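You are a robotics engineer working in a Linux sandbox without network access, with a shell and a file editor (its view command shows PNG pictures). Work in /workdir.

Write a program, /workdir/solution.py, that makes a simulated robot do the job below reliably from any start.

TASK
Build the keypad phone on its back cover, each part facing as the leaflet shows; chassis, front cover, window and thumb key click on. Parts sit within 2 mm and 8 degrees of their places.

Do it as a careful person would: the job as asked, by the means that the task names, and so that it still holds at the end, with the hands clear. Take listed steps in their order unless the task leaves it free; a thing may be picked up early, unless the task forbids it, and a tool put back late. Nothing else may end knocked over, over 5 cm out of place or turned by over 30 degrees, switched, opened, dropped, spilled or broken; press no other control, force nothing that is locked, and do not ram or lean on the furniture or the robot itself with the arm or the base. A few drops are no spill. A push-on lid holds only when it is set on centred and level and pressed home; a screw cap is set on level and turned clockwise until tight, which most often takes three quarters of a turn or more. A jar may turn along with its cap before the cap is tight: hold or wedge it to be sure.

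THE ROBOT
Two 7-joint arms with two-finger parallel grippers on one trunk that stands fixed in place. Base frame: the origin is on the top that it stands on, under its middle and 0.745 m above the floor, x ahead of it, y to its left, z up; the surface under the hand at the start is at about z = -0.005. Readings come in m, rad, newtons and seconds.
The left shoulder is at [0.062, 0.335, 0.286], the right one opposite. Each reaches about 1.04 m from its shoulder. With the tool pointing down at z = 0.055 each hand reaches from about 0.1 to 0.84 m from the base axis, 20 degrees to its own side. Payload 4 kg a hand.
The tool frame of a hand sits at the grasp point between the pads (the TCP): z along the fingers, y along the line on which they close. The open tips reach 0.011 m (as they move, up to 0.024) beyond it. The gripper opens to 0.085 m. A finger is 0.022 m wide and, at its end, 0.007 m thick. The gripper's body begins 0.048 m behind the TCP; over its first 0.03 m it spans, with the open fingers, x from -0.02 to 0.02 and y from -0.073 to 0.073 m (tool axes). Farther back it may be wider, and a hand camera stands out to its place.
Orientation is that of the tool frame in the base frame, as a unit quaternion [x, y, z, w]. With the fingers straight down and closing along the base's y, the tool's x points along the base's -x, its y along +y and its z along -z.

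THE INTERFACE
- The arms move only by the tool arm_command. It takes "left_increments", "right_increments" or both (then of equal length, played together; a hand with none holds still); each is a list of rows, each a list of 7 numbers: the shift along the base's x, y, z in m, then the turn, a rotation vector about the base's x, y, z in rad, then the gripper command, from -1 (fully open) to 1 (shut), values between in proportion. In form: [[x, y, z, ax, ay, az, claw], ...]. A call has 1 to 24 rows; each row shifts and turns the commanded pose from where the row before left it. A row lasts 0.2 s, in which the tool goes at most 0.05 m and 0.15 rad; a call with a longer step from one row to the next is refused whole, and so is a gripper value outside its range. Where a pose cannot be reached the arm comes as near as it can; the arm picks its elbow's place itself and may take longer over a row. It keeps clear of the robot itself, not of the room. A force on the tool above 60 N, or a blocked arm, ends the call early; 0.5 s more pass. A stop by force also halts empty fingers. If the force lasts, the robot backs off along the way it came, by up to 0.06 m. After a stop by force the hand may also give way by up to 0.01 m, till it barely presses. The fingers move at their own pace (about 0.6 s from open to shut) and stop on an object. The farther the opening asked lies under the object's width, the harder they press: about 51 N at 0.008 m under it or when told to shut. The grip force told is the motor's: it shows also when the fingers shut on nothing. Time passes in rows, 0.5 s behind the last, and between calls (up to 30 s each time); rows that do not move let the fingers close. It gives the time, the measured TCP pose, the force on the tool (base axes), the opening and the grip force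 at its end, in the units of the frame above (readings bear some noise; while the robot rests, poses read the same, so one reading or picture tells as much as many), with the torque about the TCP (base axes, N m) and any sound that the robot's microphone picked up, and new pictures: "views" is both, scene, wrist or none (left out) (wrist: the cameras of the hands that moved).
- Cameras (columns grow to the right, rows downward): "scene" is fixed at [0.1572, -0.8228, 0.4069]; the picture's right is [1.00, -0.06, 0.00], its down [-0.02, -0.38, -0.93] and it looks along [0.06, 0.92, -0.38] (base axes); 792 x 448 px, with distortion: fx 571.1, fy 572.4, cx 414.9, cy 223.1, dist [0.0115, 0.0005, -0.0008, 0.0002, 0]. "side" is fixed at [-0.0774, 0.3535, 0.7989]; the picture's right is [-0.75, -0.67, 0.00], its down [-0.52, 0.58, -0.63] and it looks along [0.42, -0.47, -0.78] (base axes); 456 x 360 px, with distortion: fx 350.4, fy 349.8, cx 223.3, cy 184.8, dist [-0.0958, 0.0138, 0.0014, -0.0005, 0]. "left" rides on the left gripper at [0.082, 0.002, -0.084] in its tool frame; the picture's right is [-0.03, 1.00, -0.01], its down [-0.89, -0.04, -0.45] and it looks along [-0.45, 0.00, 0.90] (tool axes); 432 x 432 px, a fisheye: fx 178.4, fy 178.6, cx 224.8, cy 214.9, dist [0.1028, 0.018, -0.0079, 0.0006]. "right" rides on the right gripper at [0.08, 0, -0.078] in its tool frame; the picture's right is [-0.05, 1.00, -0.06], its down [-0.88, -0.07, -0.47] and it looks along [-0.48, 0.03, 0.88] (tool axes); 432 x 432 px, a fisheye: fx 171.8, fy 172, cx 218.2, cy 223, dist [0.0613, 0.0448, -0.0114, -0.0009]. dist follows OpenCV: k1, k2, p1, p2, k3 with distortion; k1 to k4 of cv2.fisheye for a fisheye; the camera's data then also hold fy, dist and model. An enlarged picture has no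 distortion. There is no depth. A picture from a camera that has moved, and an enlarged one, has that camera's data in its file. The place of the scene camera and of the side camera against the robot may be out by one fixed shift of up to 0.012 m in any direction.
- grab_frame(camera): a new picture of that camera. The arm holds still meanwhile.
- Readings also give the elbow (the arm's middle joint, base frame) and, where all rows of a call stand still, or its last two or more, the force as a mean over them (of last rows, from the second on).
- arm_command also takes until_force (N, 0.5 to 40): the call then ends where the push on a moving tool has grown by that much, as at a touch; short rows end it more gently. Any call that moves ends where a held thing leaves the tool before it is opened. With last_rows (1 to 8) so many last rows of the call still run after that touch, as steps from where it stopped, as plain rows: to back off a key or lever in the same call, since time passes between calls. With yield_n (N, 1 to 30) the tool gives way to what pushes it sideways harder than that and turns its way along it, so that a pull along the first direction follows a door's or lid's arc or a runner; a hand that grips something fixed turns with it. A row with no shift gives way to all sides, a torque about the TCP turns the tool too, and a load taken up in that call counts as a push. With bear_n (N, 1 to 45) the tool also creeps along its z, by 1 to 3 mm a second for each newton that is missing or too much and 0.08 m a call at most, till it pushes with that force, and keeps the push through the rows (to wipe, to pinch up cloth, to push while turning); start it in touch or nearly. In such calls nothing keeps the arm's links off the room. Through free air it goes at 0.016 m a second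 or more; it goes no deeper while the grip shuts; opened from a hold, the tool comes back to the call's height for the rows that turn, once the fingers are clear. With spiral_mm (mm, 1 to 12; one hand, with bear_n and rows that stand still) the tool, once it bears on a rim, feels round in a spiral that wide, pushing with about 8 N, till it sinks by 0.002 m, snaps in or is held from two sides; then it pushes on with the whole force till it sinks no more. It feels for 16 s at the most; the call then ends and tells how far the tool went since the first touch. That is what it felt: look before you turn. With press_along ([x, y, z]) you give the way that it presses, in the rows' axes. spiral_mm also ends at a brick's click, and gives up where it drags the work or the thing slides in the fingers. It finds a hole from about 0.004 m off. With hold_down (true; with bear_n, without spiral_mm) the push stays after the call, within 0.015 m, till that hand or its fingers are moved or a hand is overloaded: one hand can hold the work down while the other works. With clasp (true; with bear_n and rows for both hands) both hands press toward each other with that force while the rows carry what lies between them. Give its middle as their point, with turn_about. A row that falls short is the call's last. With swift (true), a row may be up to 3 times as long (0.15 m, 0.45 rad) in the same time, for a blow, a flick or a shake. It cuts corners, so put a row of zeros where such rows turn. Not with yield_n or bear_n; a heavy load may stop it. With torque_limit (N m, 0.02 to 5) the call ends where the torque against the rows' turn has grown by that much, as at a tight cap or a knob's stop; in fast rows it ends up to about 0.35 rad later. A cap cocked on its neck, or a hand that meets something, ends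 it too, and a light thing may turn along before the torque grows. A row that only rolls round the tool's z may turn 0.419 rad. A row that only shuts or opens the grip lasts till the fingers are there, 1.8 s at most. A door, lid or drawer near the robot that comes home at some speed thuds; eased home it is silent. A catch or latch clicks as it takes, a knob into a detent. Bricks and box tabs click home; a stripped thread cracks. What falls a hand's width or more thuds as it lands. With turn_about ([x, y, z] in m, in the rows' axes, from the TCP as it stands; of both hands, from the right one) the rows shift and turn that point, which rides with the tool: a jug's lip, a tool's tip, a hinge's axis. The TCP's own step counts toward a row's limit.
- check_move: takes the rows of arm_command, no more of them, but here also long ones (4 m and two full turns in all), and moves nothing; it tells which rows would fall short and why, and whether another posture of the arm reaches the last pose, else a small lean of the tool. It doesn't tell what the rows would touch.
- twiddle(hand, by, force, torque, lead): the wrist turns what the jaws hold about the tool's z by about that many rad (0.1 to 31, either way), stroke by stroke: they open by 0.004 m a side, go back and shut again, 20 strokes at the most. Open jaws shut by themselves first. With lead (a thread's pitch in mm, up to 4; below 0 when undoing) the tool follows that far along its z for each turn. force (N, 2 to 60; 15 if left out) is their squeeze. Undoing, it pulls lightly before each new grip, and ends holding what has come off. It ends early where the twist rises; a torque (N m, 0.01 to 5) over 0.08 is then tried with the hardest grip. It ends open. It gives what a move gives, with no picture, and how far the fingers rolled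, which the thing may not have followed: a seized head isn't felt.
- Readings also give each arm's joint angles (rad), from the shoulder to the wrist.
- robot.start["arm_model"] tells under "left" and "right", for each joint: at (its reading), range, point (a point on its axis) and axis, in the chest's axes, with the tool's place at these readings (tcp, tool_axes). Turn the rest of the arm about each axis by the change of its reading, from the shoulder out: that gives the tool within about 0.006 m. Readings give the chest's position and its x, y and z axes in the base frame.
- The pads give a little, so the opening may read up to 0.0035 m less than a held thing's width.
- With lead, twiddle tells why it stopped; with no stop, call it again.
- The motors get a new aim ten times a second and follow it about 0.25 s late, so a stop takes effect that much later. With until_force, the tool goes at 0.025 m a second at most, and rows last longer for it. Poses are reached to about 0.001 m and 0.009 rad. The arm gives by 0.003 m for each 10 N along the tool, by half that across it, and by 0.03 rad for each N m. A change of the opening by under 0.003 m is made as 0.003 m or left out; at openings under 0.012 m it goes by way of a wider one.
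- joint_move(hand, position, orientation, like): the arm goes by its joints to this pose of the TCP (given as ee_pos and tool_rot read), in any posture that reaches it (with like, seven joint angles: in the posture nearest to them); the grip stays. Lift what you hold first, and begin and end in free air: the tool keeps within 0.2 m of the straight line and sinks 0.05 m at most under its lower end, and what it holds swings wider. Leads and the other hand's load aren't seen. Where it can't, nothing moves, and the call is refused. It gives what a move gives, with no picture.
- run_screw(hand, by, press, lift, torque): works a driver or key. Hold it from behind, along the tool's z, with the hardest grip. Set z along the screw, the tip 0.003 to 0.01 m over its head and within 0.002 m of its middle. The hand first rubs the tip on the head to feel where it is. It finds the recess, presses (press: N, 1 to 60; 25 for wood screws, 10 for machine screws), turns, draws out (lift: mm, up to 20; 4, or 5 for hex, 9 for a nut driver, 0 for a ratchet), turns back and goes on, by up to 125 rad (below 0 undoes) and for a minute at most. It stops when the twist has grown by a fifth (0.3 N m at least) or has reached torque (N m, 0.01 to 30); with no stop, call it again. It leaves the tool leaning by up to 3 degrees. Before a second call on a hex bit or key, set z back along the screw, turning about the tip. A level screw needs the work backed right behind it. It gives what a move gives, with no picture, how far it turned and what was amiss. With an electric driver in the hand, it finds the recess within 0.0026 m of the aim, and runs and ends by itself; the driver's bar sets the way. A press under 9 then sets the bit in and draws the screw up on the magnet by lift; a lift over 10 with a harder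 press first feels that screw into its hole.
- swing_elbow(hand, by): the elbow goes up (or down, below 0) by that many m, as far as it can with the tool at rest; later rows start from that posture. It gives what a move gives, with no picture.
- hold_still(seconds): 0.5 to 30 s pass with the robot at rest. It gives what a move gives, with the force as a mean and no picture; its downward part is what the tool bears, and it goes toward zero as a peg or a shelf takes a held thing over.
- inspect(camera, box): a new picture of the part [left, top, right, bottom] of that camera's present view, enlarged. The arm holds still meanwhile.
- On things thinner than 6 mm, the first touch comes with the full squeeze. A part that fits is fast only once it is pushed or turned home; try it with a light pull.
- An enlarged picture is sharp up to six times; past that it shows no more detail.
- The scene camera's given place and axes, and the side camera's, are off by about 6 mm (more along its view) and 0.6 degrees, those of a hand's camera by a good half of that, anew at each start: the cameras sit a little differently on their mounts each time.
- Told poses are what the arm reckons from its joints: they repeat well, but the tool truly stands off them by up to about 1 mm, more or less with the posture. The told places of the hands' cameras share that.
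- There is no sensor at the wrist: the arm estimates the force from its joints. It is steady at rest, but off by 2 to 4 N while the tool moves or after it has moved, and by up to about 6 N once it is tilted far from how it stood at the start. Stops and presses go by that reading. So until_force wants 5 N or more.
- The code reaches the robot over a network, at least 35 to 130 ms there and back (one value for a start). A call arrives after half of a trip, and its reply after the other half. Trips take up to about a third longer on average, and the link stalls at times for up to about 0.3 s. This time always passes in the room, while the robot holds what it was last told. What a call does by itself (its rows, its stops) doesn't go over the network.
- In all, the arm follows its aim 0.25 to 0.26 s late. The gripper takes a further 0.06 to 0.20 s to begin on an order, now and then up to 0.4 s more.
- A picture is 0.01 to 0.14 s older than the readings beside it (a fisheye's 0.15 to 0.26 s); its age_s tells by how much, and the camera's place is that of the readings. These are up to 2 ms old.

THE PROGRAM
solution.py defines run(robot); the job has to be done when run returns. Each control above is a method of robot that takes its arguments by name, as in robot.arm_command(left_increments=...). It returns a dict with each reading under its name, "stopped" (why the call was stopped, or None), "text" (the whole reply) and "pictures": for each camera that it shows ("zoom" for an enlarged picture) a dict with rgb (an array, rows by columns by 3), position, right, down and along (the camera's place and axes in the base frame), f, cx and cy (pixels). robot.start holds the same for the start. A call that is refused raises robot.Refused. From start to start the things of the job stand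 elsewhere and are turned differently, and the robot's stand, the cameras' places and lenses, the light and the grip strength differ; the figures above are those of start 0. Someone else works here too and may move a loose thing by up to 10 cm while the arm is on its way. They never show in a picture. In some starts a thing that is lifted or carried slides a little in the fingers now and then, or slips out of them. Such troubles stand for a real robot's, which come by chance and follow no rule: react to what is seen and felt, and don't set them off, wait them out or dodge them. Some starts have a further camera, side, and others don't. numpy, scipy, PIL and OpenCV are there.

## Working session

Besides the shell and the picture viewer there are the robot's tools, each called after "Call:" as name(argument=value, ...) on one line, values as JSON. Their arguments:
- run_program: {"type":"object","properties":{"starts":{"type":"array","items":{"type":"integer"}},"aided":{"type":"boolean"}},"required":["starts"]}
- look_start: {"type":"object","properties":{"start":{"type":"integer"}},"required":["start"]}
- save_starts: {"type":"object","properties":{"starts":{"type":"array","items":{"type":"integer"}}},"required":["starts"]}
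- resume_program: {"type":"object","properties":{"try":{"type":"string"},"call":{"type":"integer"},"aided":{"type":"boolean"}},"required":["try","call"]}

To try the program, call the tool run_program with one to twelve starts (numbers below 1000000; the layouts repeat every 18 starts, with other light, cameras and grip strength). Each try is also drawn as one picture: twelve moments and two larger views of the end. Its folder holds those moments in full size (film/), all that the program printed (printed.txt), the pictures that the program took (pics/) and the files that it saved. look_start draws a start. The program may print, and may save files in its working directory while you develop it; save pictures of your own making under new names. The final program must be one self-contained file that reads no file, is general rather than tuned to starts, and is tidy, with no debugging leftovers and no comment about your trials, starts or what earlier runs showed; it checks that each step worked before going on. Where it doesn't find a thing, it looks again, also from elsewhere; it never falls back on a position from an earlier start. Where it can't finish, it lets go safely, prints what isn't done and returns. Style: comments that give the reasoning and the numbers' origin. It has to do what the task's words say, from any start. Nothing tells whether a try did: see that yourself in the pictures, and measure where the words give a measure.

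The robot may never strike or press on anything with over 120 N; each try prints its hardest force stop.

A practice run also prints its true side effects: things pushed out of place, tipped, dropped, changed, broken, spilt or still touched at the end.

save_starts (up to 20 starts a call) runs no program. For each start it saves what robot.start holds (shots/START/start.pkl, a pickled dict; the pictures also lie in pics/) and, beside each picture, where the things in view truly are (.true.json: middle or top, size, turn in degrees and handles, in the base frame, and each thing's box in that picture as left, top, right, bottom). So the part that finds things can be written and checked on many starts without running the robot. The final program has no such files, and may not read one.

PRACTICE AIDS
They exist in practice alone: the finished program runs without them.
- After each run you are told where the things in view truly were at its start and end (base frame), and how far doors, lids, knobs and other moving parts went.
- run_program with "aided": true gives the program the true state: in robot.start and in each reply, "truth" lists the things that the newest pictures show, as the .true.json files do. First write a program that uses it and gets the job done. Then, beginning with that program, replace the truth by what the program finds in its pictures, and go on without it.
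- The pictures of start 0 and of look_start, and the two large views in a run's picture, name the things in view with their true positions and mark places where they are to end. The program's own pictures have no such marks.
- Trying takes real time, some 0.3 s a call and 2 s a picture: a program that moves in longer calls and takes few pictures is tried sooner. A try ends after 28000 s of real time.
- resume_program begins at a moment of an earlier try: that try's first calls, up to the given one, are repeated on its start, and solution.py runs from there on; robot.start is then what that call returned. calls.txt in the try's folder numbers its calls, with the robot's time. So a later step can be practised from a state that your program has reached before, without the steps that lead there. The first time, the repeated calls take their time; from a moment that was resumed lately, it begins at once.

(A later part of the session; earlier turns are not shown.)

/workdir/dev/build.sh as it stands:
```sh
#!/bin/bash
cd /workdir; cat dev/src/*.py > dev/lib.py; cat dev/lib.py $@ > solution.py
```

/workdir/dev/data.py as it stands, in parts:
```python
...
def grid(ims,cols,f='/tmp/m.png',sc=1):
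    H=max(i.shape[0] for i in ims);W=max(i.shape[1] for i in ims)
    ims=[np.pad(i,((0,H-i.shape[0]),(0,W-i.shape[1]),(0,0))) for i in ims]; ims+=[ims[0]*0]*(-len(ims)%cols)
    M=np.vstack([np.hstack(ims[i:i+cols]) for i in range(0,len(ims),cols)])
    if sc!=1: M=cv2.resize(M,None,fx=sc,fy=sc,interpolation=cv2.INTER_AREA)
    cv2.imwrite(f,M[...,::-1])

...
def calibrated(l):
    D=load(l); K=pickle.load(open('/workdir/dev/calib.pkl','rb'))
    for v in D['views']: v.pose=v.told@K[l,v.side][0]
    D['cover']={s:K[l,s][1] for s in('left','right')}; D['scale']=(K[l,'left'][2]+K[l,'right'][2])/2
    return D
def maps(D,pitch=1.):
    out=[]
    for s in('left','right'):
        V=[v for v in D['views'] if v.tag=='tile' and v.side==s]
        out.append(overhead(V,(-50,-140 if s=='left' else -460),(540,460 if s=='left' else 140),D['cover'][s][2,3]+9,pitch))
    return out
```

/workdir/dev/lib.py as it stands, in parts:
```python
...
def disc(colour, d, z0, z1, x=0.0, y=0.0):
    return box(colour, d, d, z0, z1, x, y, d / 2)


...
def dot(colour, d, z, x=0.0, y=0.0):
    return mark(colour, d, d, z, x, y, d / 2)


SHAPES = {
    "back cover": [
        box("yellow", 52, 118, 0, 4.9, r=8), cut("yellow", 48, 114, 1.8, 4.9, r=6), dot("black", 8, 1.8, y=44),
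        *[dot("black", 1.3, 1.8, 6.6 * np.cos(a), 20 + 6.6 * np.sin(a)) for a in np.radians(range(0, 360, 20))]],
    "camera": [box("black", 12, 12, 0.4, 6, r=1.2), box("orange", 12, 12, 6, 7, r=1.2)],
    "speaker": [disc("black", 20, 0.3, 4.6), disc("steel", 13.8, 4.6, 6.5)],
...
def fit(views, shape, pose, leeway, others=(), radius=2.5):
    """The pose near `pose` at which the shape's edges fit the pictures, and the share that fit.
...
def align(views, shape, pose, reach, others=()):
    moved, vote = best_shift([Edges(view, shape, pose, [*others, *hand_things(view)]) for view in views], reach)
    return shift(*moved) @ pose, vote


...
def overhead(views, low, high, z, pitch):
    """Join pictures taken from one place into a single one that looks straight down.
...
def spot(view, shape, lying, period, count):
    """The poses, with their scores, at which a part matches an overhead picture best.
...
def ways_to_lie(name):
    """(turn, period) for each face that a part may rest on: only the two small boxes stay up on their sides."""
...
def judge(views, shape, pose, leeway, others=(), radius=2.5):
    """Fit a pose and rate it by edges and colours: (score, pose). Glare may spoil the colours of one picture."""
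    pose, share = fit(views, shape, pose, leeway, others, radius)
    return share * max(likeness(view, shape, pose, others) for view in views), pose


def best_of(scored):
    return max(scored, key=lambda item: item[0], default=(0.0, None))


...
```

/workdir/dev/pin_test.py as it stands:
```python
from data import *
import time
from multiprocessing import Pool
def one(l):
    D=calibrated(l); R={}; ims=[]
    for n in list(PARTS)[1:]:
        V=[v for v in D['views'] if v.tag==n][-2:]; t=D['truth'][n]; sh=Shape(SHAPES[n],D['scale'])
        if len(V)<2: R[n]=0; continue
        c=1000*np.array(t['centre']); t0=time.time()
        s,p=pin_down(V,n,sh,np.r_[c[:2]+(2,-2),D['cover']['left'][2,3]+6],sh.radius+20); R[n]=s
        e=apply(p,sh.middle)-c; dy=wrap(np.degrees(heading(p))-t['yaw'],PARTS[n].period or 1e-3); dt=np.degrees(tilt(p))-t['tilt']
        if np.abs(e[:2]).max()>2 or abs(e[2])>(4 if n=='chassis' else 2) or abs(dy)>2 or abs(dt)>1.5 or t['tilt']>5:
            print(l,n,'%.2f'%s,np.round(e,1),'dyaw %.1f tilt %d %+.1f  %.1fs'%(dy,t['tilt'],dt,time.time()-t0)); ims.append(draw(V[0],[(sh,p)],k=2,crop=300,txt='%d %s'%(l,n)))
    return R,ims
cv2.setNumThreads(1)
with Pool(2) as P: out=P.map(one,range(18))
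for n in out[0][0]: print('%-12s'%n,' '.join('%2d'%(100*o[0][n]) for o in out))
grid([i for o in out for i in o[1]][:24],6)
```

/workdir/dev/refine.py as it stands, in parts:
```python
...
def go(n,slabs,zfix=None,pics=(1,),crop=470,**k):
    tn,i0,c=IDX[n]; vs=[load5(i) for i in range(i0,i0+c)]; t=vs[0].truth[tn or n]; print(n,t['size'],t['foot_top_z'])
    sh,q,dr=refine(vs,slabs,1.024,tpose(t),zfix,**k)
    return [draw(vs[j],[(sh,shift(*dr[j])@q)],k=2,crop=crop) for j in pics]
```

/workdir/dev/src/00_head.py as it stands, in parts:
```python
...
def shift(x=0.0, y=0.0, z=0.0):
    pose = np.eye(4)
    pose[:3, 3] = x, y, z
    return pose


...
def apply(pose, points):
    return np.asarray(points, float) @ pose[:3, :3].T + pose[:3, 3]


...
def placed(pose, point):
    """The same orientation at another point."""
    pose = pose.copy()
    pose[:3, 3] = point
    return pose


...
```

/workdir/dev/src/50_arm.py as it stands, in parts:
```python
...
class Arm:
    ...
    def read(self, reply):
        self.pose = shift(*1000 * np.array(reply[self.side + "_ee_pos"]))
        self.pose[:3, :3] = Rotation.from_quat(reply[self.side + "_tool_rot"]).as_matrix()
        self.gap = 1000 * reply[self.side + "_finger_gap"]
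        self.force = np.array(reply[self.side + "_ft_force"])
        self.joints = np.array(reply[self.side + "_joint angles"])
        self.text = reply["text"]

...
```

```bash
cd /workdir/dev/src && cat 40_calibrate.py 50_arm.py
```

```text
# ------------------------------------------------------------------ calibration

def pads_in(views):
    """Each view with each finger that it shows."""
    return [(view, pose) for view in views for _, pose in hand_things(view)[:2]
            if view.covers(view.project(apply(pose, FINGER_SHAPE.middle)))]


def rough_camera_fix(views):
    """Where the camera sits on its bracket, from pictures of the finger pads taken in one pose."""
    camera_fix = np.eye(4)
    for reach in (14, 4):
        moved, _ = best_shift([Edges(view, FINGER_SHAPE, pose) for view, pose in pads_in(views)], [reach] * 3)
        camera_fix = camera_fix @ shift(*-moved @ views[0].told[:3, :3])
        for view in views:
            view.pose = view.told @ camera_fix
    return camera_fix


def calibrate(finger_views, cover_views, camera_fix, cover, scale):
    """Solve for the camera's true mounting together with the back cover's pose and size.

    The pads tie the camera to the tool; the cover, seen from several places, gives the
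    camera's aim and the scale. Also returns the least share of edges that fitted.
    """
    count = len(cover_views)
    firmness = 1 / np.r_[[5] * 3, [0.01] * 3, [5] * 3, 0.003, 0.003, 0.05, 0.03, [0.25] * 3 * count]
    # Turning about the fingertips keeps the rough fit of the pads while the aim is searched.
    tips = shift(*apply(inv(finger_views[0].told @ camera_fix) @ finger_views[0].tool, (0, 0, 0)))

    def unpack(x):
        return camera_fix @ tips @ nudge(x) @ inv(tips), cover @ nudge(x[6:]), scale * (1 + x[12])

    x = np.zeros(len(firmness))
    pads = pads_in(finger_views)
    spread = np.r_[[0.3] * 3, [0.004] * 3, [0.5] * 3, 0, 0, 0.005, 0.005, [0] * 3 * count]
    for reach, blur, seeds in ((2.5, 0.7, 12), (1.2, 0.3, 1), (0.6, 0.15, 1)):
        fix, pose, size = unpack(x)
        for view in finger_views + cover_views:
            view.pose = view.told @ fix
        shape, stops = Shape(SHAPES["back cover"], size), (Shape(STOPS, size), pose)
        edges = [Edges(view, FINGER_SHAPE, pad) for view, pad in pads]
        edges += [Edges(view, shape, pose, [stops, *hand_things(view)]) for view in cover_views]

        def place(x, size=size):
            fix, pose, new_size = unpack(x)
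            grown = pose @ np.diag([*[new_size / size] * 3, 1])
            return [inv(view.told @ fix) @ pad for view, pad in pads] + [
                inv(view.told @ fix) @ shift(*drift) @ grown for view, drift in zip(cover_views, x[13:].reshape(-1, 3))]

        x, shares = settle([e.search(reach) for e in edges], place, x, spread, firmness, blur, seeds)
    return *unpack(x), shares


# ------------------------------------------------------------------ arms

class Trouble(Exception):
    """A step did not work as planned; the caller looks again and retries."""


class Arm:
    """One arm with its gripper and hand camera."""

    ROW_MM, ROW_RAD = 40.0, 0.14      # a row may take 50 mm and 0.15 rad

    def __init__(self, robot, side):
        self.robot, self.side = robot, side
        self.sign = 1 if side == "left" else -1
        self.read(robot.start)
        self.aim, self.opening = self.pose, 85.0
        self.lens = View(robot.start["pictures"][side])
        self.mount = inv(self.pose) @ self.lens.told
        self.camera_fix = np.eye(4)

    def read(self, reply):
        self.pose = shift(*1000 * np.array(reply[self.side + "_ee_pos"]))
        self.pose[:3, :3] = Rotation.from_quat(reply[self.side + "_tool_rot"]).as_matrix()
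        self.gap = 1000 * reply[self.side + "_finger_gap"]
        self.force = np.array(reply[self.side + "_ft_force"])
        self.joints = np.array(reply[self.side + "_joint angles"])
        self.text = reply["text"]

    def row(self, start, goal, way=0):
        """The step between two poses; way adds whole turns about the vertical."""
        spin = rotvec(goal @ inv(start))
        return np.r_[(goal[:3, 3] - start[:3, 3]) / 1000, spin, 1 - 2 * self.opening / 85]

    def rows(self, path, pace):
        rows = []
        for start, goal in zip([self.aim, *path], path):
            row = self.row(start, goal)
            count = max(1, int(np.ceil(max(1000 * norm(row[:3]) / pace, norm(row[3:6]) / self.ROW_RAD))))
            rows += [[*(row[:6] / count).tolist(), float(row[6])]] * count
        return rows

    def follow(self, *path, pace=ROW_MM, rest=0, **options):
        """Go through the poses, then stand for `rest` rows. Returns why it stopped, or None."""
        rows = self.rows([*path, *[path[-1]] * rest], pace)
        for first in range(0, len(rows), 24):
            reply = self.robot.arm_command(**{self.side + "_increments": rows[first:first + 24]}, **options)
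            self.read(reply)
            if reply["stopped"]:
                self.aim = self.pose
                return reply["stopped"]
        self.aim = path[-1]
        return None

    def can_follow(self, path):
        rows = [self.row(a, b).tolist() for a, b in zip([self.aim, *path], path)]
        try:
            self.check = self.robot.check_move(**{self.side + "_increments": rows})["text"]
            return "short" not in self.check
        except self.robot.Refused as e:
            self.check = str(e)
            return False

    def swing(self, pose, joints):
        """Go by the joints, which also puts the arm into a known posture."""
        self.read(self.robot.joint_move(
            hand=self.side, position=(pose[:3, 3] / 1000).tolist(),
            orientation=Rotation.from_matrix(pose[:3, :3]).as_quat().tolist(), like=joints))
        self.aim = pose if norm(self.pose[:3, 3] - pose[:3, 3]) < 3 else self.pose

    def park(self):
        """Fold up high over the arm's own column, clear of the other arm and of the wall."""
        self.swing(shift(220, 388 * self.sign, 500) @ turn(z=1.39 * self.sign) @ DOWN,
                   [-0.35, -0.25, 0, 1.3, 0, 2.0, 2.1])

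    def get_ready(self):
        """Elbow up and the hand over the work, higher than the leaflet's top."""
        self.swing(shift(300, 60 * self.sign, 340) @ DOWN, [0.8, 0.2, 0, 1.6, 0, 1.4, 2.3])

    def set_opening(self, opening):
        self.opening = float(np.clip(opening, 0, 85))
        return self.follow(self.aim, rest=1)

    def glance(self):
        return View(self.robot.grab_frame(camera=self.side)["pictures"][self.side], self)

    def zoom(self, points):
        """An enlarged picture that just holds these points."""
        pixels = self.lens.pixels(apply(inv(self.pose @ self.mount @ self.camera_fix), points))
        size = self.lens.rgb.shape[0]
        low, high = np.clip(pixels.min(0), 0, size), np.clip(pixels.max(0), 0, size)
        half = max((high - low).max() / 2, size / 13)      # no more detail past six times
        middle = np.clip((low + high) / 2, half, size - half)
        frame = [int(round(v)) for v in (*(middle - half), *(middle + half))]
        return View(self.robot.inspect(camera=self.side, box=frame)["pictures"]["zoom"], self)


def route(start, goal, height, long_way=False):
    """Up to `height`, across while turning about the vertical, and down to the goal."""
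    above = [placed(p, [*p[:2, 3], max(p[2, 3], height)]) for p in (start, goal)]
    swing = wrap(heading(goal) - heading(start))
    lean = rotvec(turn(z=-swing) @ goal @ inv(start))
    if long_way:
        swing -= np.copysign(2 * np.pi, swing)
    steps = int(abs(swing) / 2.5) + 1      # a single step must stay under half a turn
    across = [placed(turn(z=swing * k) @ turn(*lean * k) @ start,
                     (1 - k) * above[0][:3, 3] + k * above[1][:3, 3])
              for k in np.arange(1, steps + 1) / steps]
    return [above[0], *across, goal]
```

```bash
cd /workdir/dev && cat collect.py && cat > /tmp/t.py <<'E'
from data import *
ims=[]
for l in (0,12,14):
    D=calibrated(l)
    ims+=[m.rgb for m in maps(D)]
grid([ims[i] for i in (0,2,4,1,3,5)],3,sc=.9)
E
PYTHONPATH=. python3 /tmp/t.py
```

```text
import pickle
NAMES={'back cover':'back cover','camera module':'camera','loudspeaker':'speaker','phone battery':'battery','chassis':'chassis','front cover':'front cover','buzzer motor':'buzzer','earpiece':'earpiece','main board':'board','screen module':'screen','keypad':'keypad','screen window':'window','thumb key':'thumb key'}
def run(robot):
    A={s:Arm(robot,s) for s in('left','right')}; D={'views':[],'truth':{}}; sg={'left':1,'right':-1}; log=open('log.txt','w')
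    def keep(tag,a,v): D['views'].append((tag,a.side,dict(v.__dict__))); return v
    def travel(a,goal,h=80,tag=''):
        for lw in(False,True):
            p=route(a.aim,goal,h,lw)
            if a.can_follow(p):
                st=a.follow(*p,rest=2); print(tag,a.side,lw,np.round(goal[:3,3]),a.joints,np.round(a.pose[:3,3]-goal[:3,3],1),st,file=log); return True
            print('  no',tag,a.side,lw,np.round(goal[:3,3]),a.check,file=log)
        return False
    for s,a in A.items():
        a.follow(placed(a.aim,[*a.aim[:2,3],340]))
    for s,a in sorted(A.items(),key=lambda k:k[1].pose[1,3]*sg[k[0]]):
        travel(a,shift(340,sg[s]*170,320)@turn(y=0.3)@DOWN,340,'survey')
    for s,a in A.items():
        rep=robot.grab_frame(camera=s); keep('wide',a,View(rep['pictures'][s],a))
        for t in rep['truth']+robot.start['truth']: D['truth'][NAMES.get(t['name'],t['name'])]=t
    T=D['truth']; B=shift(*1000*np.array(T['back cover']['centre']))@turn(z=np.radians(T['back cover']['yaw']+90))
    for u in(-70,70):
        for v in(-240,-80,80,240):
            P=apply(B,[u,v,0]); a=A['left' if P[1]>0 else 'right']; keep('tile',a,a.zoom(ring(P,140)))
    def park(a):
        a.follow(placed(a.aim,[*a.aim[:2,3],340])); a.park(); print('park',a.joints,a.pose[:3,3],file=log)
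    def look(a,P,back,lat,h,tag,r):
        for yaw in(0,-.7,.7,-1.5,1.5):
            F=placed(B,P)@turn(z=yaw); R=placed(F@DOWN,[0,0,0]); goal=placed(R,apply(F,[-back,lat,h])-apply(R,a.mount[:3,3]))
            if travel(a,goal,80,tag): keep(tag,a,a.zoom(ring(P,r))); return True
    park(A['left']); todo=[n for n in NAMES.values() if n!='back cover']
    for s in('right','left'):
        a=A[s]; a.get_ready(); print('ready',a.joints,file=log)
        travel(a,placed(B@DOWN,B[:3,3]+[0,0,330]),330,'in')
        for k,(back,lat,h) in enumerate([(60,0,280),(30,80,150),(30,-80,150),(80,0,190)]):
            look(a,B[:3,3],back,lat,h,'back cover',72)
            if k==0:
                for y in(-45,45): keep('finger',a,a.zoom(apply(a.pose,[[0,y,-25],[0,y,20],[15,y,15]])))
                a.set_opening(20); keep('finger',a,a.zoom(apply(a.pose,[[0,-22,-15],[0,22,-15],[15,0,30]]))); a.opening=85.
            if k==3:
                g=np.random.default_rng().uniform(30,75); a.set_opening(g); keep('finger',a,a.zoom(apply(a.pose,[[0,-g/2-12,-15],[0,g/2+12,-15],[15,0,30]]))); a.set_opening(85)
        for n in list(todo):
            P=1000*np.array(T[n]['centre'])
            if s=='right' and norm(P[:2]-[60,-330])<330: continue
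            r=max(T[n]['size'])*550+25
            if look(a,P,45,45,160,n,r) and look(a,P,45,-45,160,n,r-15): todo.remove(n)
        if s=='right': park(a)
    todo and print('left over',todo)
    for s,a in A.items(): D[s]=a.mount
    pickle.dump(D,open('data.pkl','wb')); log.close()Traceback (most recent call last):
  File "/tmp/t.py", line 1, in <module>
    from data import *
  File "/workdir/dev/data.py", line 2, in <module>
    from lib import *
  File "/workdir/dev/lib.py", line 9, in <module>
    import cv2
ModuleNotFoundError: No module named 'cv2'
```

View /tmp/m.png

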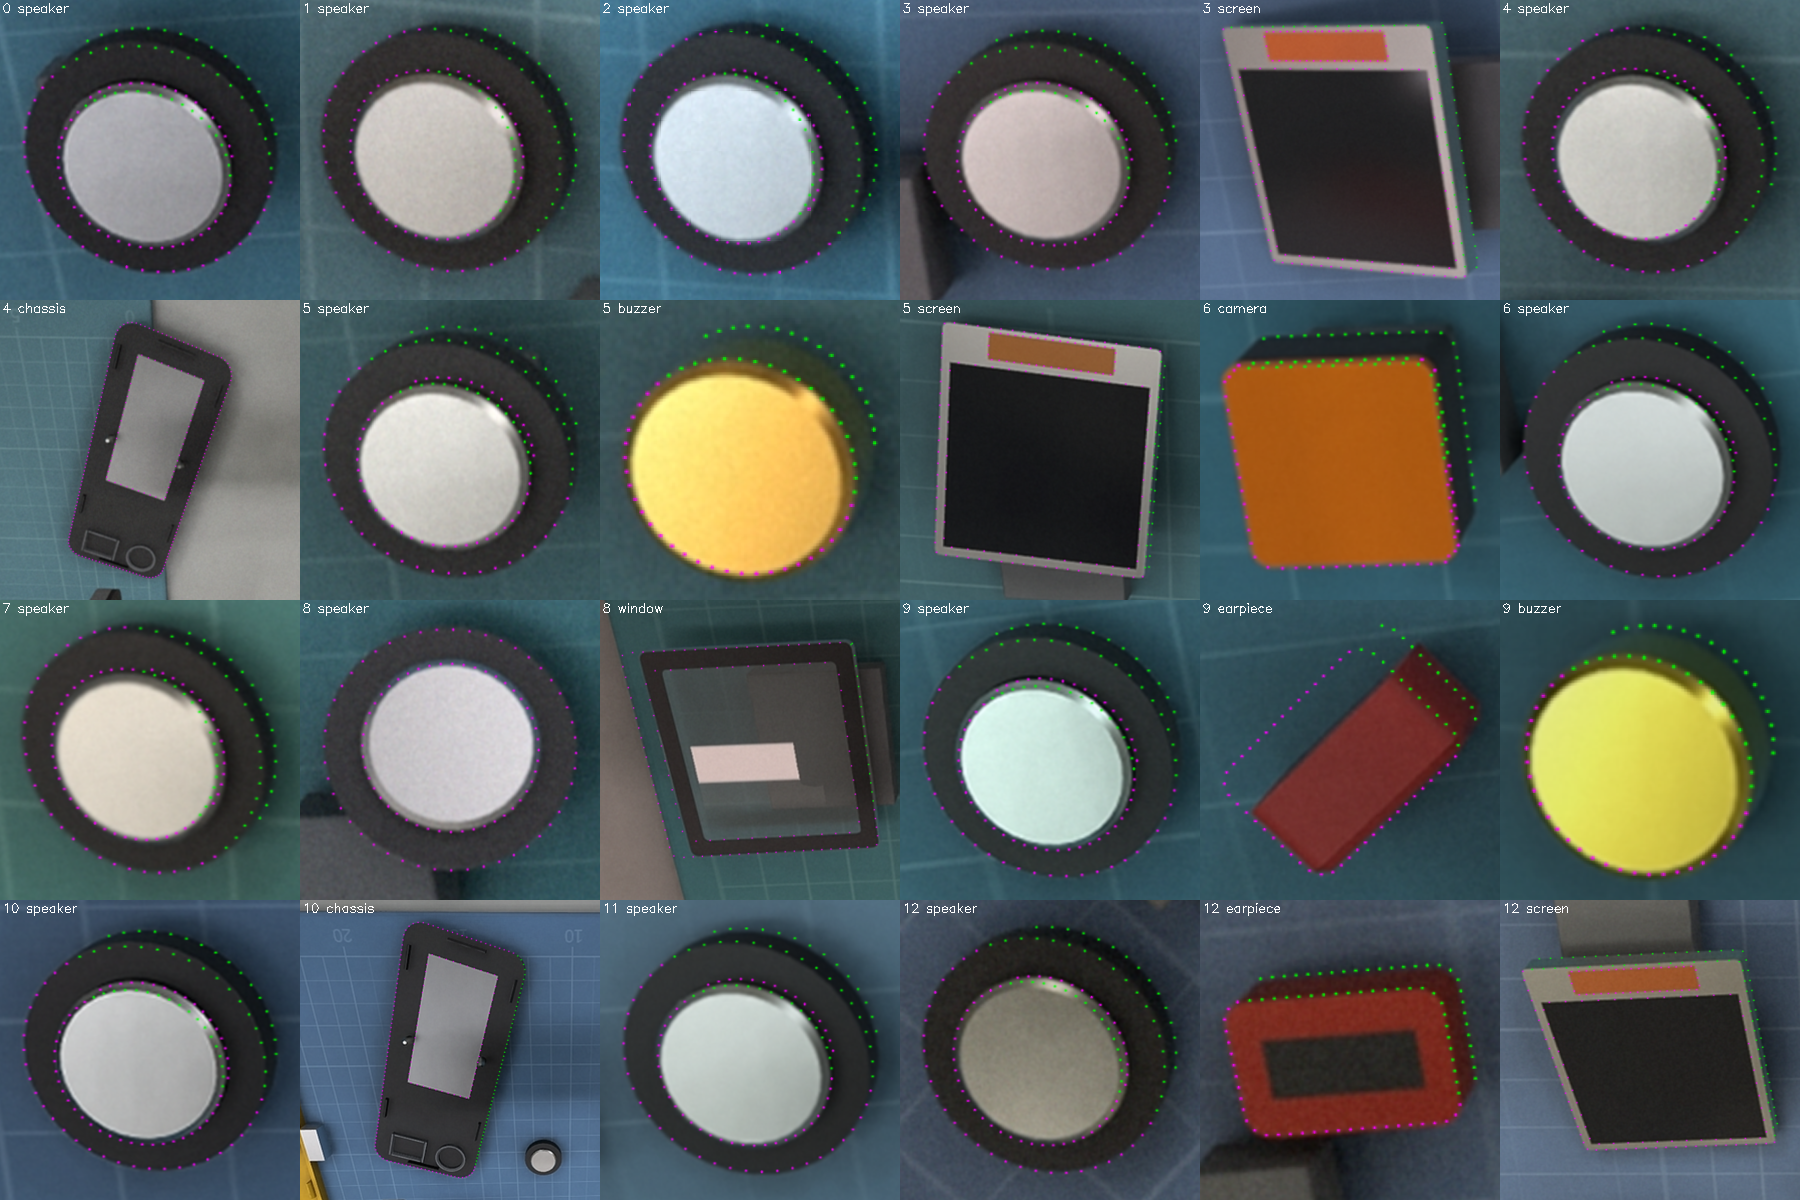

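```bash
cd /workdir/dev && echo $PYTHONPATH; cat > py <<'E'
#!/bin/bash
PYTHONPATH=$PYTHONPATH:/workdir/dev exec python3 "$@"
E
chmod +x py; ./py /tmp/t.py
```

```text
(no output)
```

View /tmp/m.png

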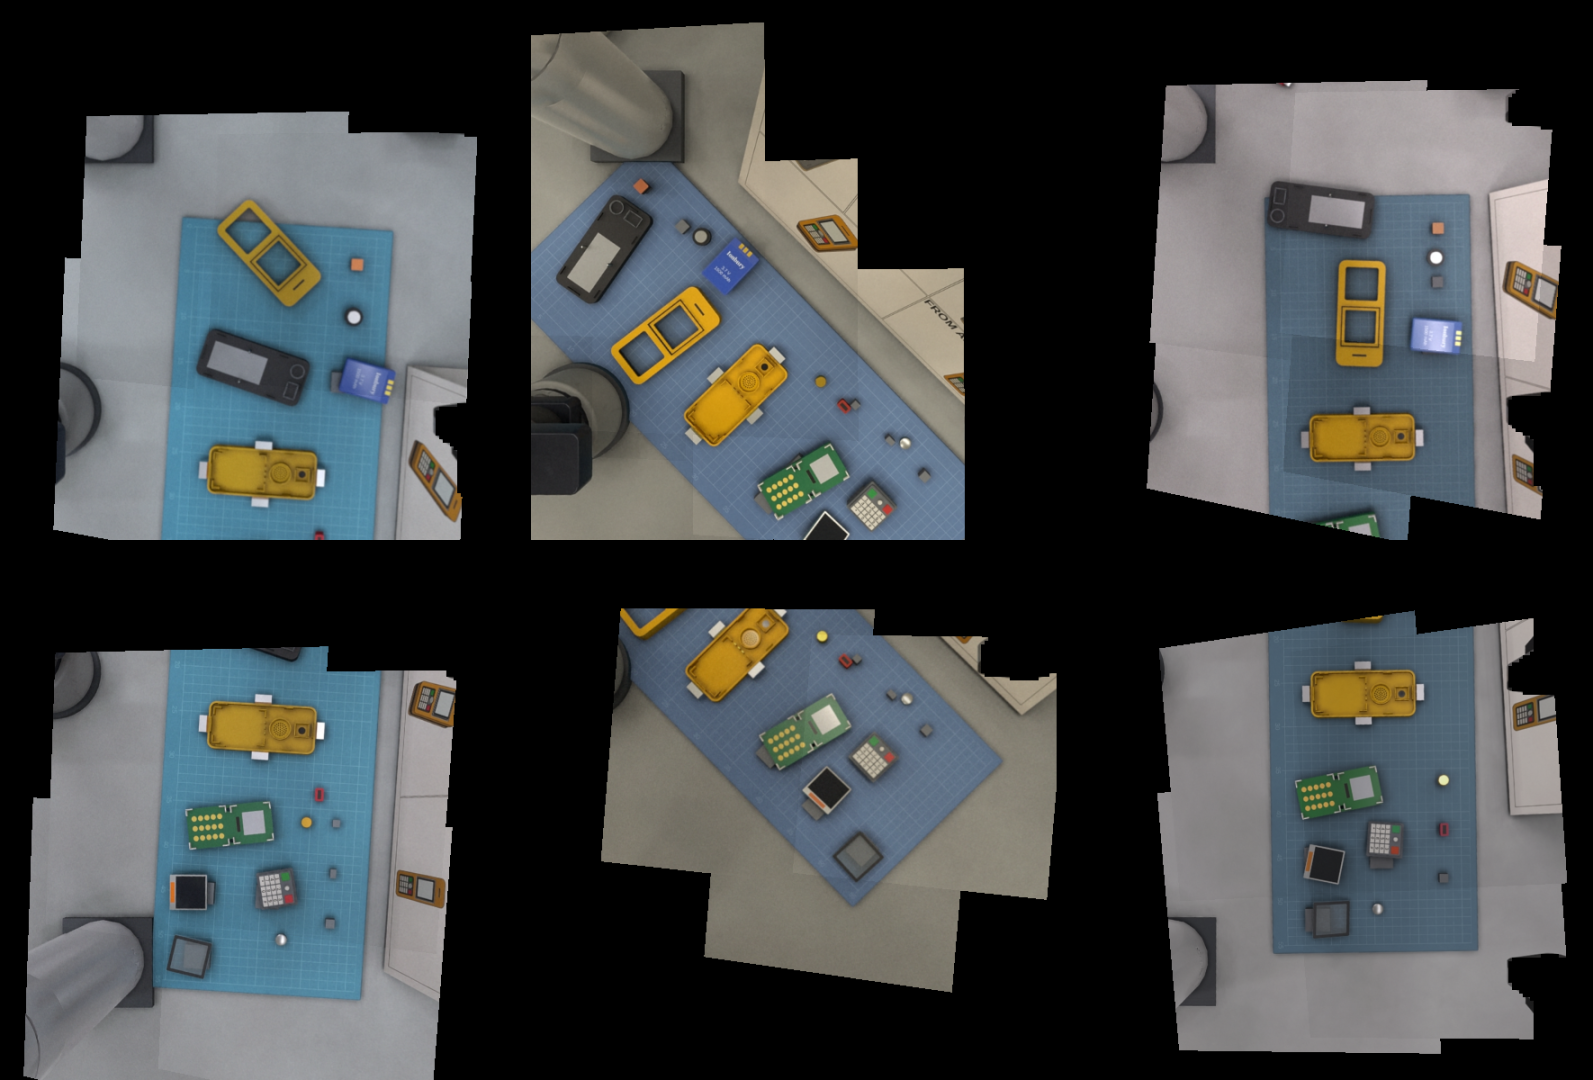

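```bash
cd /workdir
cat dev/refine.py; ls runs/013_start4 runs/013_start4/pics | head -30; df -h . | tail -1; head -c 600 runs/013_start4/printed.txt
```

```text
from data import *
def rim_ids(sh):
    ids=[]
    for i,s in enumerate(sh.slabs):
        n=len(outline(s)[0])
        for c in range(1 if s.kind=='mark' else 2): ids+= [2*i+c]*n
    return np.array(ids)
def refine(vs,slabs,scale,pose,zfix=None,occ=True,its=6,show=None,others=(),prior=.4):
    """params per slab: w,h,z0,z1,x,y,r"""
    P=np.array([s[1:-1] for s in slabs],float); P0=P.copy(); drift=np.zeros((len(vs),3))
    oc=lambda v:[*others,*(hand_things(v)[:2] if occ else [])]
    import lib; H=lib.hand_things; lib.hand_things=lambda v:H(v)[:2]
    pose,_=fit(vs,Shape(slabs,scale),pose,[3,3,3,.05,.05,.05],others); lib.hand_things=H
    for it in range(its):
        sl=[Slab(s.colour,*p,s.kind) for s,p in zip(slabs,P)]; sh=Shape(sl,scale); ids=rim_ids(sh); key={tuple(np.round(p,6)):k for k,p in enumerate(sh.points)}
        N=P.size+6+drift.size; A=np.zeros((N,N)); b=np.zeros(N); res=[]
        for j,v in enumerate(vs):
            q=shift(*drift[j])@pose; e=Edges(v,sh,q,oc(v))
            if len(e.points)<5: continue
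            e.search(.9); k=np.array([key[tuple(np.round(p,6))] for p in e.points]); loc=inv(v.pose)@q
            J3=np.stack([e.travel(loc@shift(*1e-3*a))/1e-3 for a in np.eye(3)],1)
            J=np.zeros((len(k),N)); si=ids[k]//2; top=ids[k]%2==0; r=np.arange(len(k)); nn=sh.normals[k]; ismark=np.array([s.kind=='mark' for s in sl])[si]
            rnd=np.array([abs(s.w-2*s.r)<1e-3 and abs(s.w-s.h)<1e-3 for s in slabs])[si]; Jn=(J3*nn).sum(1)*scale
            J[r,si*7]=np.where(rnd,Jn/2,Jn*np.abs(nn[:,0])/2); J[r,si*7+1]=np.where(rnd,0,Jn*np.abs(nn[:,1])/2); J[r,si*7+2+top]=J3[:,2]*scale
            J[r,si*7+4]=J3[:,0]*scale; J[r,si*7+5]=J3[:,1]*scale; J[r,si*7+6]=np.where(rnd,0,Jn*(1-np.abs(nn).sum(1)))
            for a in range(6): J[:,P.size+a]=e.travel(loc@nudge(1e-4*np.eye(6)[a]))/1e-4
            J[:,P.size+6+3*j:P.size+9+3*j]=J3@q[:3,:3].T
            wd=np.hypot([.4,.3,.2,.15,.12,.1,.1,.1][it]*e.zoom,.6); pu=e.weights*np.exp(-.5*(e.offsets/wd)**2); w=e.trust/(pu.sum(1)+.15)/(3*wd**2)
            A+=(J.T*(w*pu.sum(1)))@J; b+=J.T@(w*(pu*e.offsets).sum(1))
        sd=np.full(P.shape,prior); sd[0,4:6]=1e-3
        f=1/np.r_[sd.ravel(),[5]*3,[.1]*3,[.25]*drift.size]**2; cur=np.r_[(P-P0).ravel(),[0]*6,drift.ravel()]
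        if zfix is not None: f[P.size+2]=1e4; cur[P.size+2]=pose[2,3]-zfix
        C=np.linalg.inv(A+np.diag(f)); d=C@(b-f*cur); S=np.sqrt(np.diag(C))[:P.size].reshape(P.shape)
        P+=d[:P.size].reshape(P.shape); pose=pose@nudge(d[P.size:P.size+6]); drift+=d[P.size+6:].reshape(-1,3)
        for s,p in zip(slabs,P):
            if abs(s.w-2*s.r)<1e-3 and abs(s.w-s.h)<1e-3: p[1]=p[0]; p[6]=p[0]/2
            p[6]=max(p[6],0) if s.r else 0
            if s.kind=='mark': p[2]=p[3]
        R=P.copy()
        for i,s in enumerate(slabs):   # keep cuts open
            if s.kind=='cut':
                for t,p in zip(slabs[:i],P):
                    if t.kind=='solid' and abs(t.z1-s.z1)<1e-6: p[3]=P[i,3]=(p[3]+P[i,3])/2
    for i,(s,p,sg) in enumerate(zip(slabs,R,S)):
        if show is None or i in show: print('  ',s.kind,s.colour,' '.join('%s=%.2f%s'%(n,x,'?' if g>.2 else '') for n,x,g in zip('w h z0 z1 x y r'.split(),p,sg) if g<prior*.97))
    print('   z',round(pose[2,3],2),'drift',np.round(drift.std(0),2))
    return Shape([Slab(s.colour,*p,s.kind) for s,p in zip(slabs,P)],scale),pose,drift
IDX={'back cover':(0,29,12),'chassis':(0,41,12),'front cover':(0,53,12),'board':('main board',65,12),'window':('screen window',77,4),'thumb key':(0,81,4),'keypad':(0,85,4),'screen':('screen module',89,4),'buzzer':('buzzer motor',93,4),'earpiece':(0,97,4),'battery':('phone battery',101,4),'speaker':('loudspeaker',105,4),'camera':('camera module',109,4)}
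def go(n,slabs,zfix=None,pics=(1,),crop=470,**k):
    tn,i0,c=IDX[n]; vs=[load5(i) for i in range(i0,i0+c)]; t=vs[0].truth[tn or n]; print(n,t['size'],t['foot_top_z'])
    sh,q,dr=refine(vs,slabs,1.024,tpose(t),zfix,**k)
    return [draw(vs[j],[(sh,shift(*dr[j])@q)],k=2,crop=crop) for j in pics]
runs/013_start4:
calls.txt
data.pkl
film
film.png
log.txt
pics
printed.txt
solution.py

runs/013_start4/pics:
000_left.json
000_left.png
000_right.json
000_right.png
000_scene.json
000_scene.png
000_side.json
000_side.png
007_left.json
007_left.png
011_zoom.json
011_zoom.png
012_zoom.json
012_zoom.png
015_zoom.json
015_zoom.png
016_zoom.json
016_zoom.png
020_zoom.json
/dev/vda        252G  2.8G   79G   4% /
```

```bash
cd /workdir/dev && cat > ed.py <<'E'
import glob
def sub(a,b):
    hits=[f for f in glob.glob('/workdir/dev/src/*.py') if a in open(f).read()]
    assert len(hits)==1 and open(hits[0]).read().count(a)==1,(hits,a)
    s=open(hits[0]).read(); open(hits[0],'w').write(s.replace(a,b))
E
cat > /tmp/e.py <<'E'
from ed import sub
sub('''                rims.append(np.c_[points + (0, 0, z), normals, np.full(len(points), cap)])
        rims = np.concatenate(rims)
        self.points, self.normals, self.caps = rims[:, :3], rims[:, 3:6], rims[:, 6]
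''','''                rims.append(np.c_[points + (0, 0, z), normals, np.cross(normals, UP), np.full(len(points), cap)])
        if self.small and not self.round:      # it may lie on its side, where its corners make half of the outline
            for x, y, z in itertools.product((-1, 1), (-1, 1), np.arange(1, self.height - 0.5, 0.7)):
                corner = np.array([x, y]) * (np.array([self.body.w, self.body.h]) / 2 - 0.2 * self.body.r)
                rims.append([[*corner, z, x, y, 0, *UP, 0]])
        rims = np.concatenate(rims)
        self.points, self.normals, self.tangents, self.caps = rims[:, :3], rims[:, 3:6], rims[:, 6:9], rims[:, 9]
''')
sub('''        rims = []
''','''        self.round = self.body.r > 0.49 * self.body.w
        self.small = self.radius < 15
        rims = []
''')
sub("points + 0.1 * np.cross(shape.normals[keep], (0, 0, 1))","points + 0.1 * shape.tangents[keep]")
sub("# Fingers straight down,","UP = np.array([0.0, 0.0, 1.0])\n# Fingers straight down,")
sub('''"speaker": [disc("black", 20, 0.3, 4.6), disc("steel", 13.8, 4.6, 6.5)],''','''"speaker": [disc("black", 20, 0.3, 4.6), disc("black", 13.8, 4.6, 6.5), dot("steel", 12.8, 6.9)],''')
sub('''"buzzer": [disc("gold", 11.9, 0, 5.5)],''','''"buzzer": [disc("brass", 11.9, 0, 5.5), dot("gold", 10.8, 6)],''')
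sub('''"rubber": (28, 28, 30),''','''"brass": (125, 95, 25), "rubber": (28, 28, 30),''')
sub(''' "unseen": (30, 30, 30), "ground"''',''' "unseen": (30, 30, 30),\n       "ground"''')
sub('''def fit(views, shape, pose, leeway, others=(), radius=2.5):''','''def fit(views, shape, pose, leeway, others=(), radius=2.5, axes=np.eye(4)):''')
sub('''    the base axes, about the shape's middle.
    """
    middle = shift(*apply(pose, shape.middle))''','''    the given axes, about the shape's middle.
    """
    middle = placed(axes, apply(pose, shape.middle))''')
E
./py /tmp/e.py && ./build.sh && cat > /tmp/t.py <<'E'
from refine import *
ims=[]
for n in('speaker','buzzer','camera','earpiece','thumb key'):
    ims+=go(n,SHAPES[n],pics=(0,1),crop=300)
grid(ims[::2]+ims[1::2],5)
E
./py /tmp/t.py
```

```text
speaker [0.02, 0.02, 0.007] [0.006, 0.013]
   solid black w=19.98 z0=0.48? z1=4.70? x=0.00 y=0.00
   solid black w=14.08? z0=4.69? z1=6.13? x=-0.02 y=-0.01
   mark steel 
   z 5.79 drift [0.28 0.22 0.21]
buzzer [0.012, 0.012, 0.006] [-0.001, 0.005]
   solid brass w=11.98 z0=-0.03? z1=5.45? x=-0.00 y=0.00
   mark gold w=10.90? z1=6.08? x=0.03 y=-0.03
   z -1.5 drift [0.31 0.22 0.18]
camera [0.012, 0.012, 0.007] [0.006, 0.013]Traceback (most recent call last):
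  File "/tmp/t.py", line 4, in <module>
    ims+=go(n,SHAPES[n],pics=(0,1),crop=300)
         ~~^^^^^^^^^^^^^^^^^^^^^^^^^^^^^^^^^
  File "/workdir/dev/refine.py", line 51, in go
    sh,q,dr=refine(vs,slabs,1.024,tpose(t),zfix,**k)
            ~~~~~~^^^^^^^^^^^^^^^^^^^^^^^^^^^^^^^^^^
  File "/workdir/dev/refine.py", line 22, in refine
    J=np.zeros((len(k),N)); si=ids[k]//2; top=ids[k]%2==0; r=np.arange(len(k)); nn=sh.normals[k]; ismark=np.array([s.kind=='mark' for s in sl])[si]
                               ~~~^^^
IndexError: index 224 is out of bounds for axis 0 with size 224
```

View /tmp/m.png

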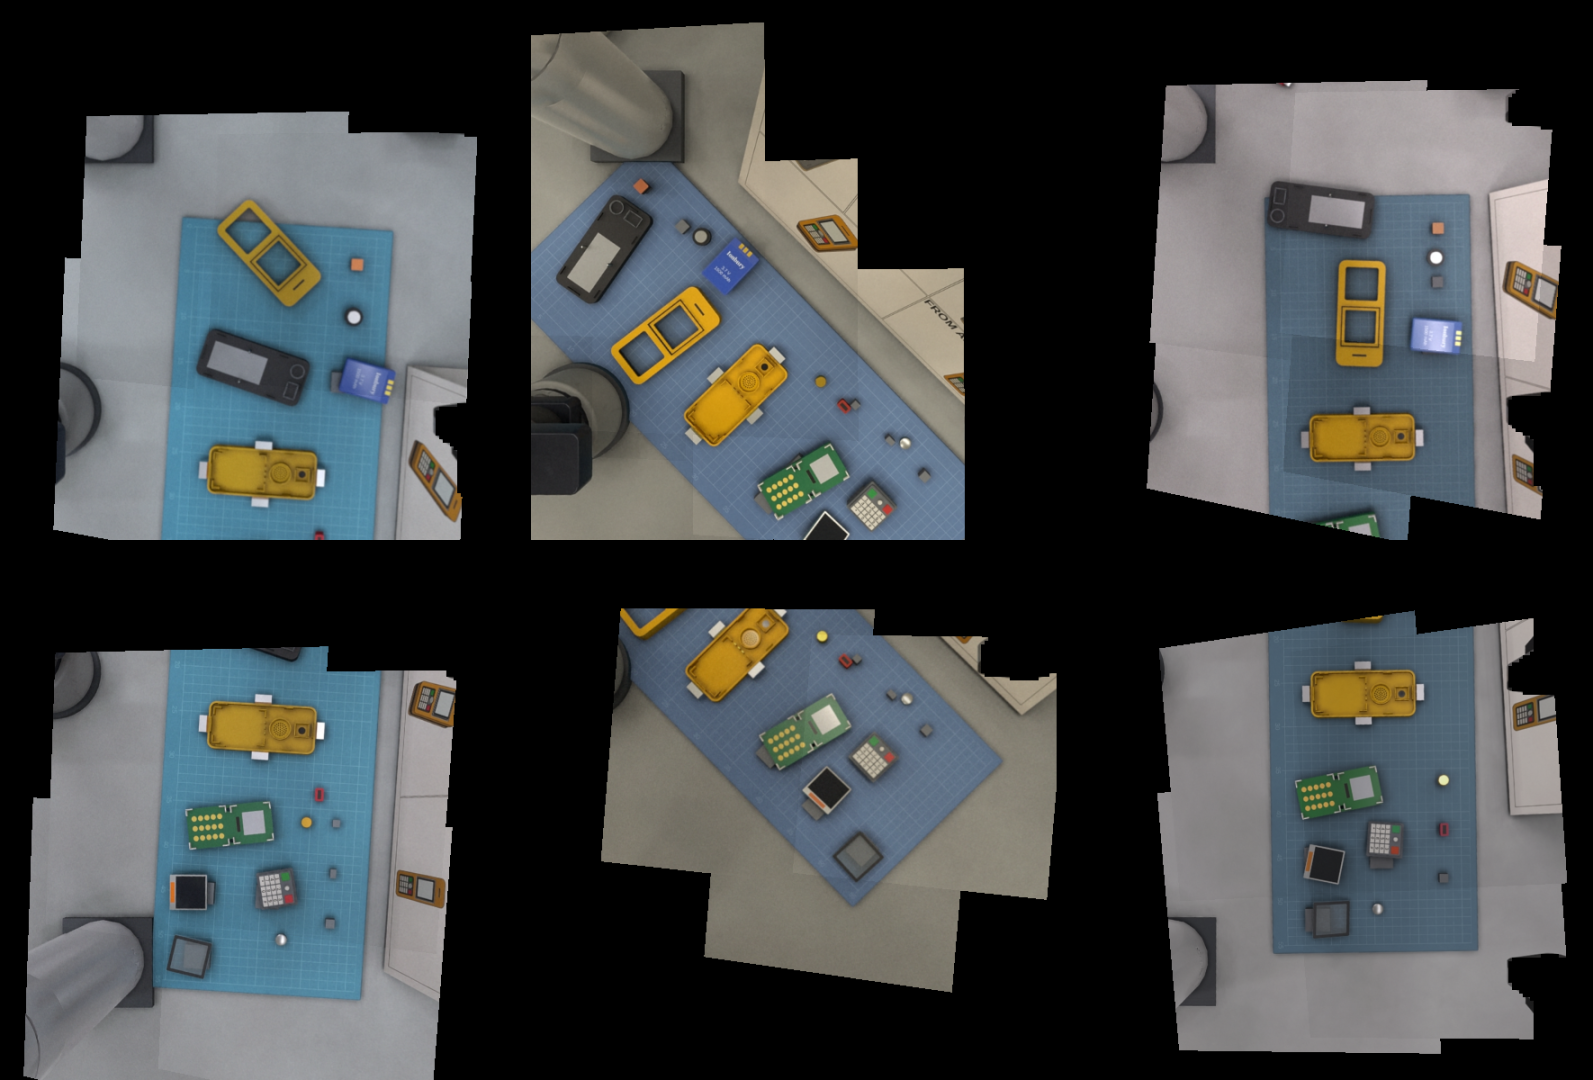

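```bash
cd /workdir/dev && cat > /tmp/e.py <<'E'
from ed import sub
sub('''disc("black", 13.8, 4.6, 6.5), dot("steel", 12.8, 6.9)],''','''disc("steel", 12.8, 6.95, 7)],''')
sub('''disc("brass", 11.9, 0, 5.5), dot("gold", 10.8, 6)],''','''disc("brass", 12, 0, 5.5), disc("gold", 10.9, 5.95, 6)],''')
sub('''    guesses = []
    for view in views:
        flat = overhead([view], point[:2] - radius, point[:2] + radius, point[2] + shape.height / 2, 0.5)
        guesses += [pose for way in ways_to_lie(name) for _, pose in spot(flat, shape, *way, 2)]
    score, pose = best_of(judge(views, shape, align(views, shape, guess, (6, 6, 14))[0], leeway) for guess in guesses)
''','''    guesses = []
    for view in views:
        flat = overhead([view], point[:2] - radius, point[:2] + radius, point[2] + shape.height / 2, 0.5)
        guesses += [pose for way in ways_to_lie(name) for _, pose in spot(flat, shape, *way, 2)]
    fits = [judge(views, shape, align(views, shape, guess, (6, 6, 14))[0], leeway) for guess in guesses]
    # A plain underside has fewer edges to miss, so it has to win clearly.
    score, pose = max(fits, key=lambda item: item[0] * (0.75 if item[1][2, 2] < -0.5 else 1), default=(0.0, None))
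''')
E
./py /tmp/e.py && ./build.sh && sed -i 's/    return np.array(ids)/    return np.array(ids+[0]*200)/' refine.py && cat > /tmp/t.py <<'E'
from refine import *
for n in('speaker','buzzer'): go(n,SHAPES[n],pics=(0,1),crop=300)
E
./py /tmp/t.py; ./py pin_test.py
```

```text
speaker [0.02, 0.02, 0.007] [0.006, 0.013]
   solid black w=19.98 z0=0.51? z1=4.73? x=0.00 y=-0.00
   solid steel w=12.82 z0=6.80? z1=6.81? x=-0.01 y=0.00
   z 5.75 drift [0.28 0.21 0.22]
buzzer [0.012, 0.012, 0.006] [-0.001, 0.005]
   solid brass w=11.98 z0=-0.08? z1=5.39? x=-0.00 y=0.00
   solid gold w=10.82 z0=6.07? z1=6.07? x=0.01 y=-0.00
   z -1.45 drift [0.34 0.22 0.19]
3 screen 0.62 [-0.   0.3  0.6] dyaw 0.4 tilt 20 +0.1  1.0s
4 chassis 0.85 [-0.3 -0.5 -4.3] dyaw 0.2 tilt 0 +0.1  0.8s
5 screen 0.77 [0.2 0.5 0.9] dyaw 0.5 tilt 19 +0.2  1.2s
9 earpiece 0.44 [ 0.8 -0.4  1. ] dyaw 0.3 tilt 90 +0.0  1.6s
10 chassis 0.85 [ 2.1 -0.3 -3. ] dyaw -0.3 tilt 0 +0.0  0.8s
12 screen 0.69 [-0.1 -0.2  0.6] dyaw -0.4 tilt 17 +0.7  1.0s
14 keypad 0.65 [ 0.1  0.4 -0.2] dyaw -0.4 tilt 15 -0.1  1.8s
14 window 0.61 [0.3 0.4 0.3] dyaw 0.1 tilt 18 +0.3  0.7s
6 camera 0.70 [0.6 0.4 2. ] dyaw -0.4 tilt 0 +0.0  1.1s
8 speaker 0.74 [1.  0.7 0.6] dyaw 0.0 tilt 29 -1.0  0.8s
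8 window 0.56 [-2.1  0.8  6.8] dyaw 89.4 tilt 0 +2.5  0.8s
16 keypad 0.67 [-0.2 -0.5  0.4] dyaw -0.2 tilt 20 -0.7  1.9s
17 keypad 0.72 [-0.3  0.   0.5] dyaw 0.2 tilt 17 -0.1  1.8s
camera       73 63 63 57 63 66 70 54 75 54 50 70  0 80 64 68 68 55
speaker      83 77 72 74 82 78 80 75 74 69 83 78 58 86 80 82 83 77
battery      67 68 62 60 55 55 57 53 65 55 59 70 53 52 60 61 69 54
chassis      85 72 75 70 85 79 76 70 74 67 84 72 65 81 72 72 86 84
earpiece     74 70 78 63 65 74 82 71 75 44 56 62 56 52 64 66 76 74
buzzer       60 58 56 56 64 51 62 62 52 51 61 60 57 65 58 58 65 58
board        57 64 71 55 58 59 65 59 51 59 61 62 62 69 66 64 59 64
keypad       75 79 74 71 75 75 78 72 58 60 70 69 70 58 64 70 67 71
screen       75 76 85 62 84 77 83 73 68 66 72 84 68 78 79 75 79 77
front cover  43 37 43 35 36 40 36 32 38 34 56 41 35 34 41 49 49 49
thumb key    59 50 63 54 45 67 65 53 68 54 42 67 59 61 56 56 70 50
window        0 80 81 69 82 72 75 71 55 57 72 77 68 76 61 71 74 71
```

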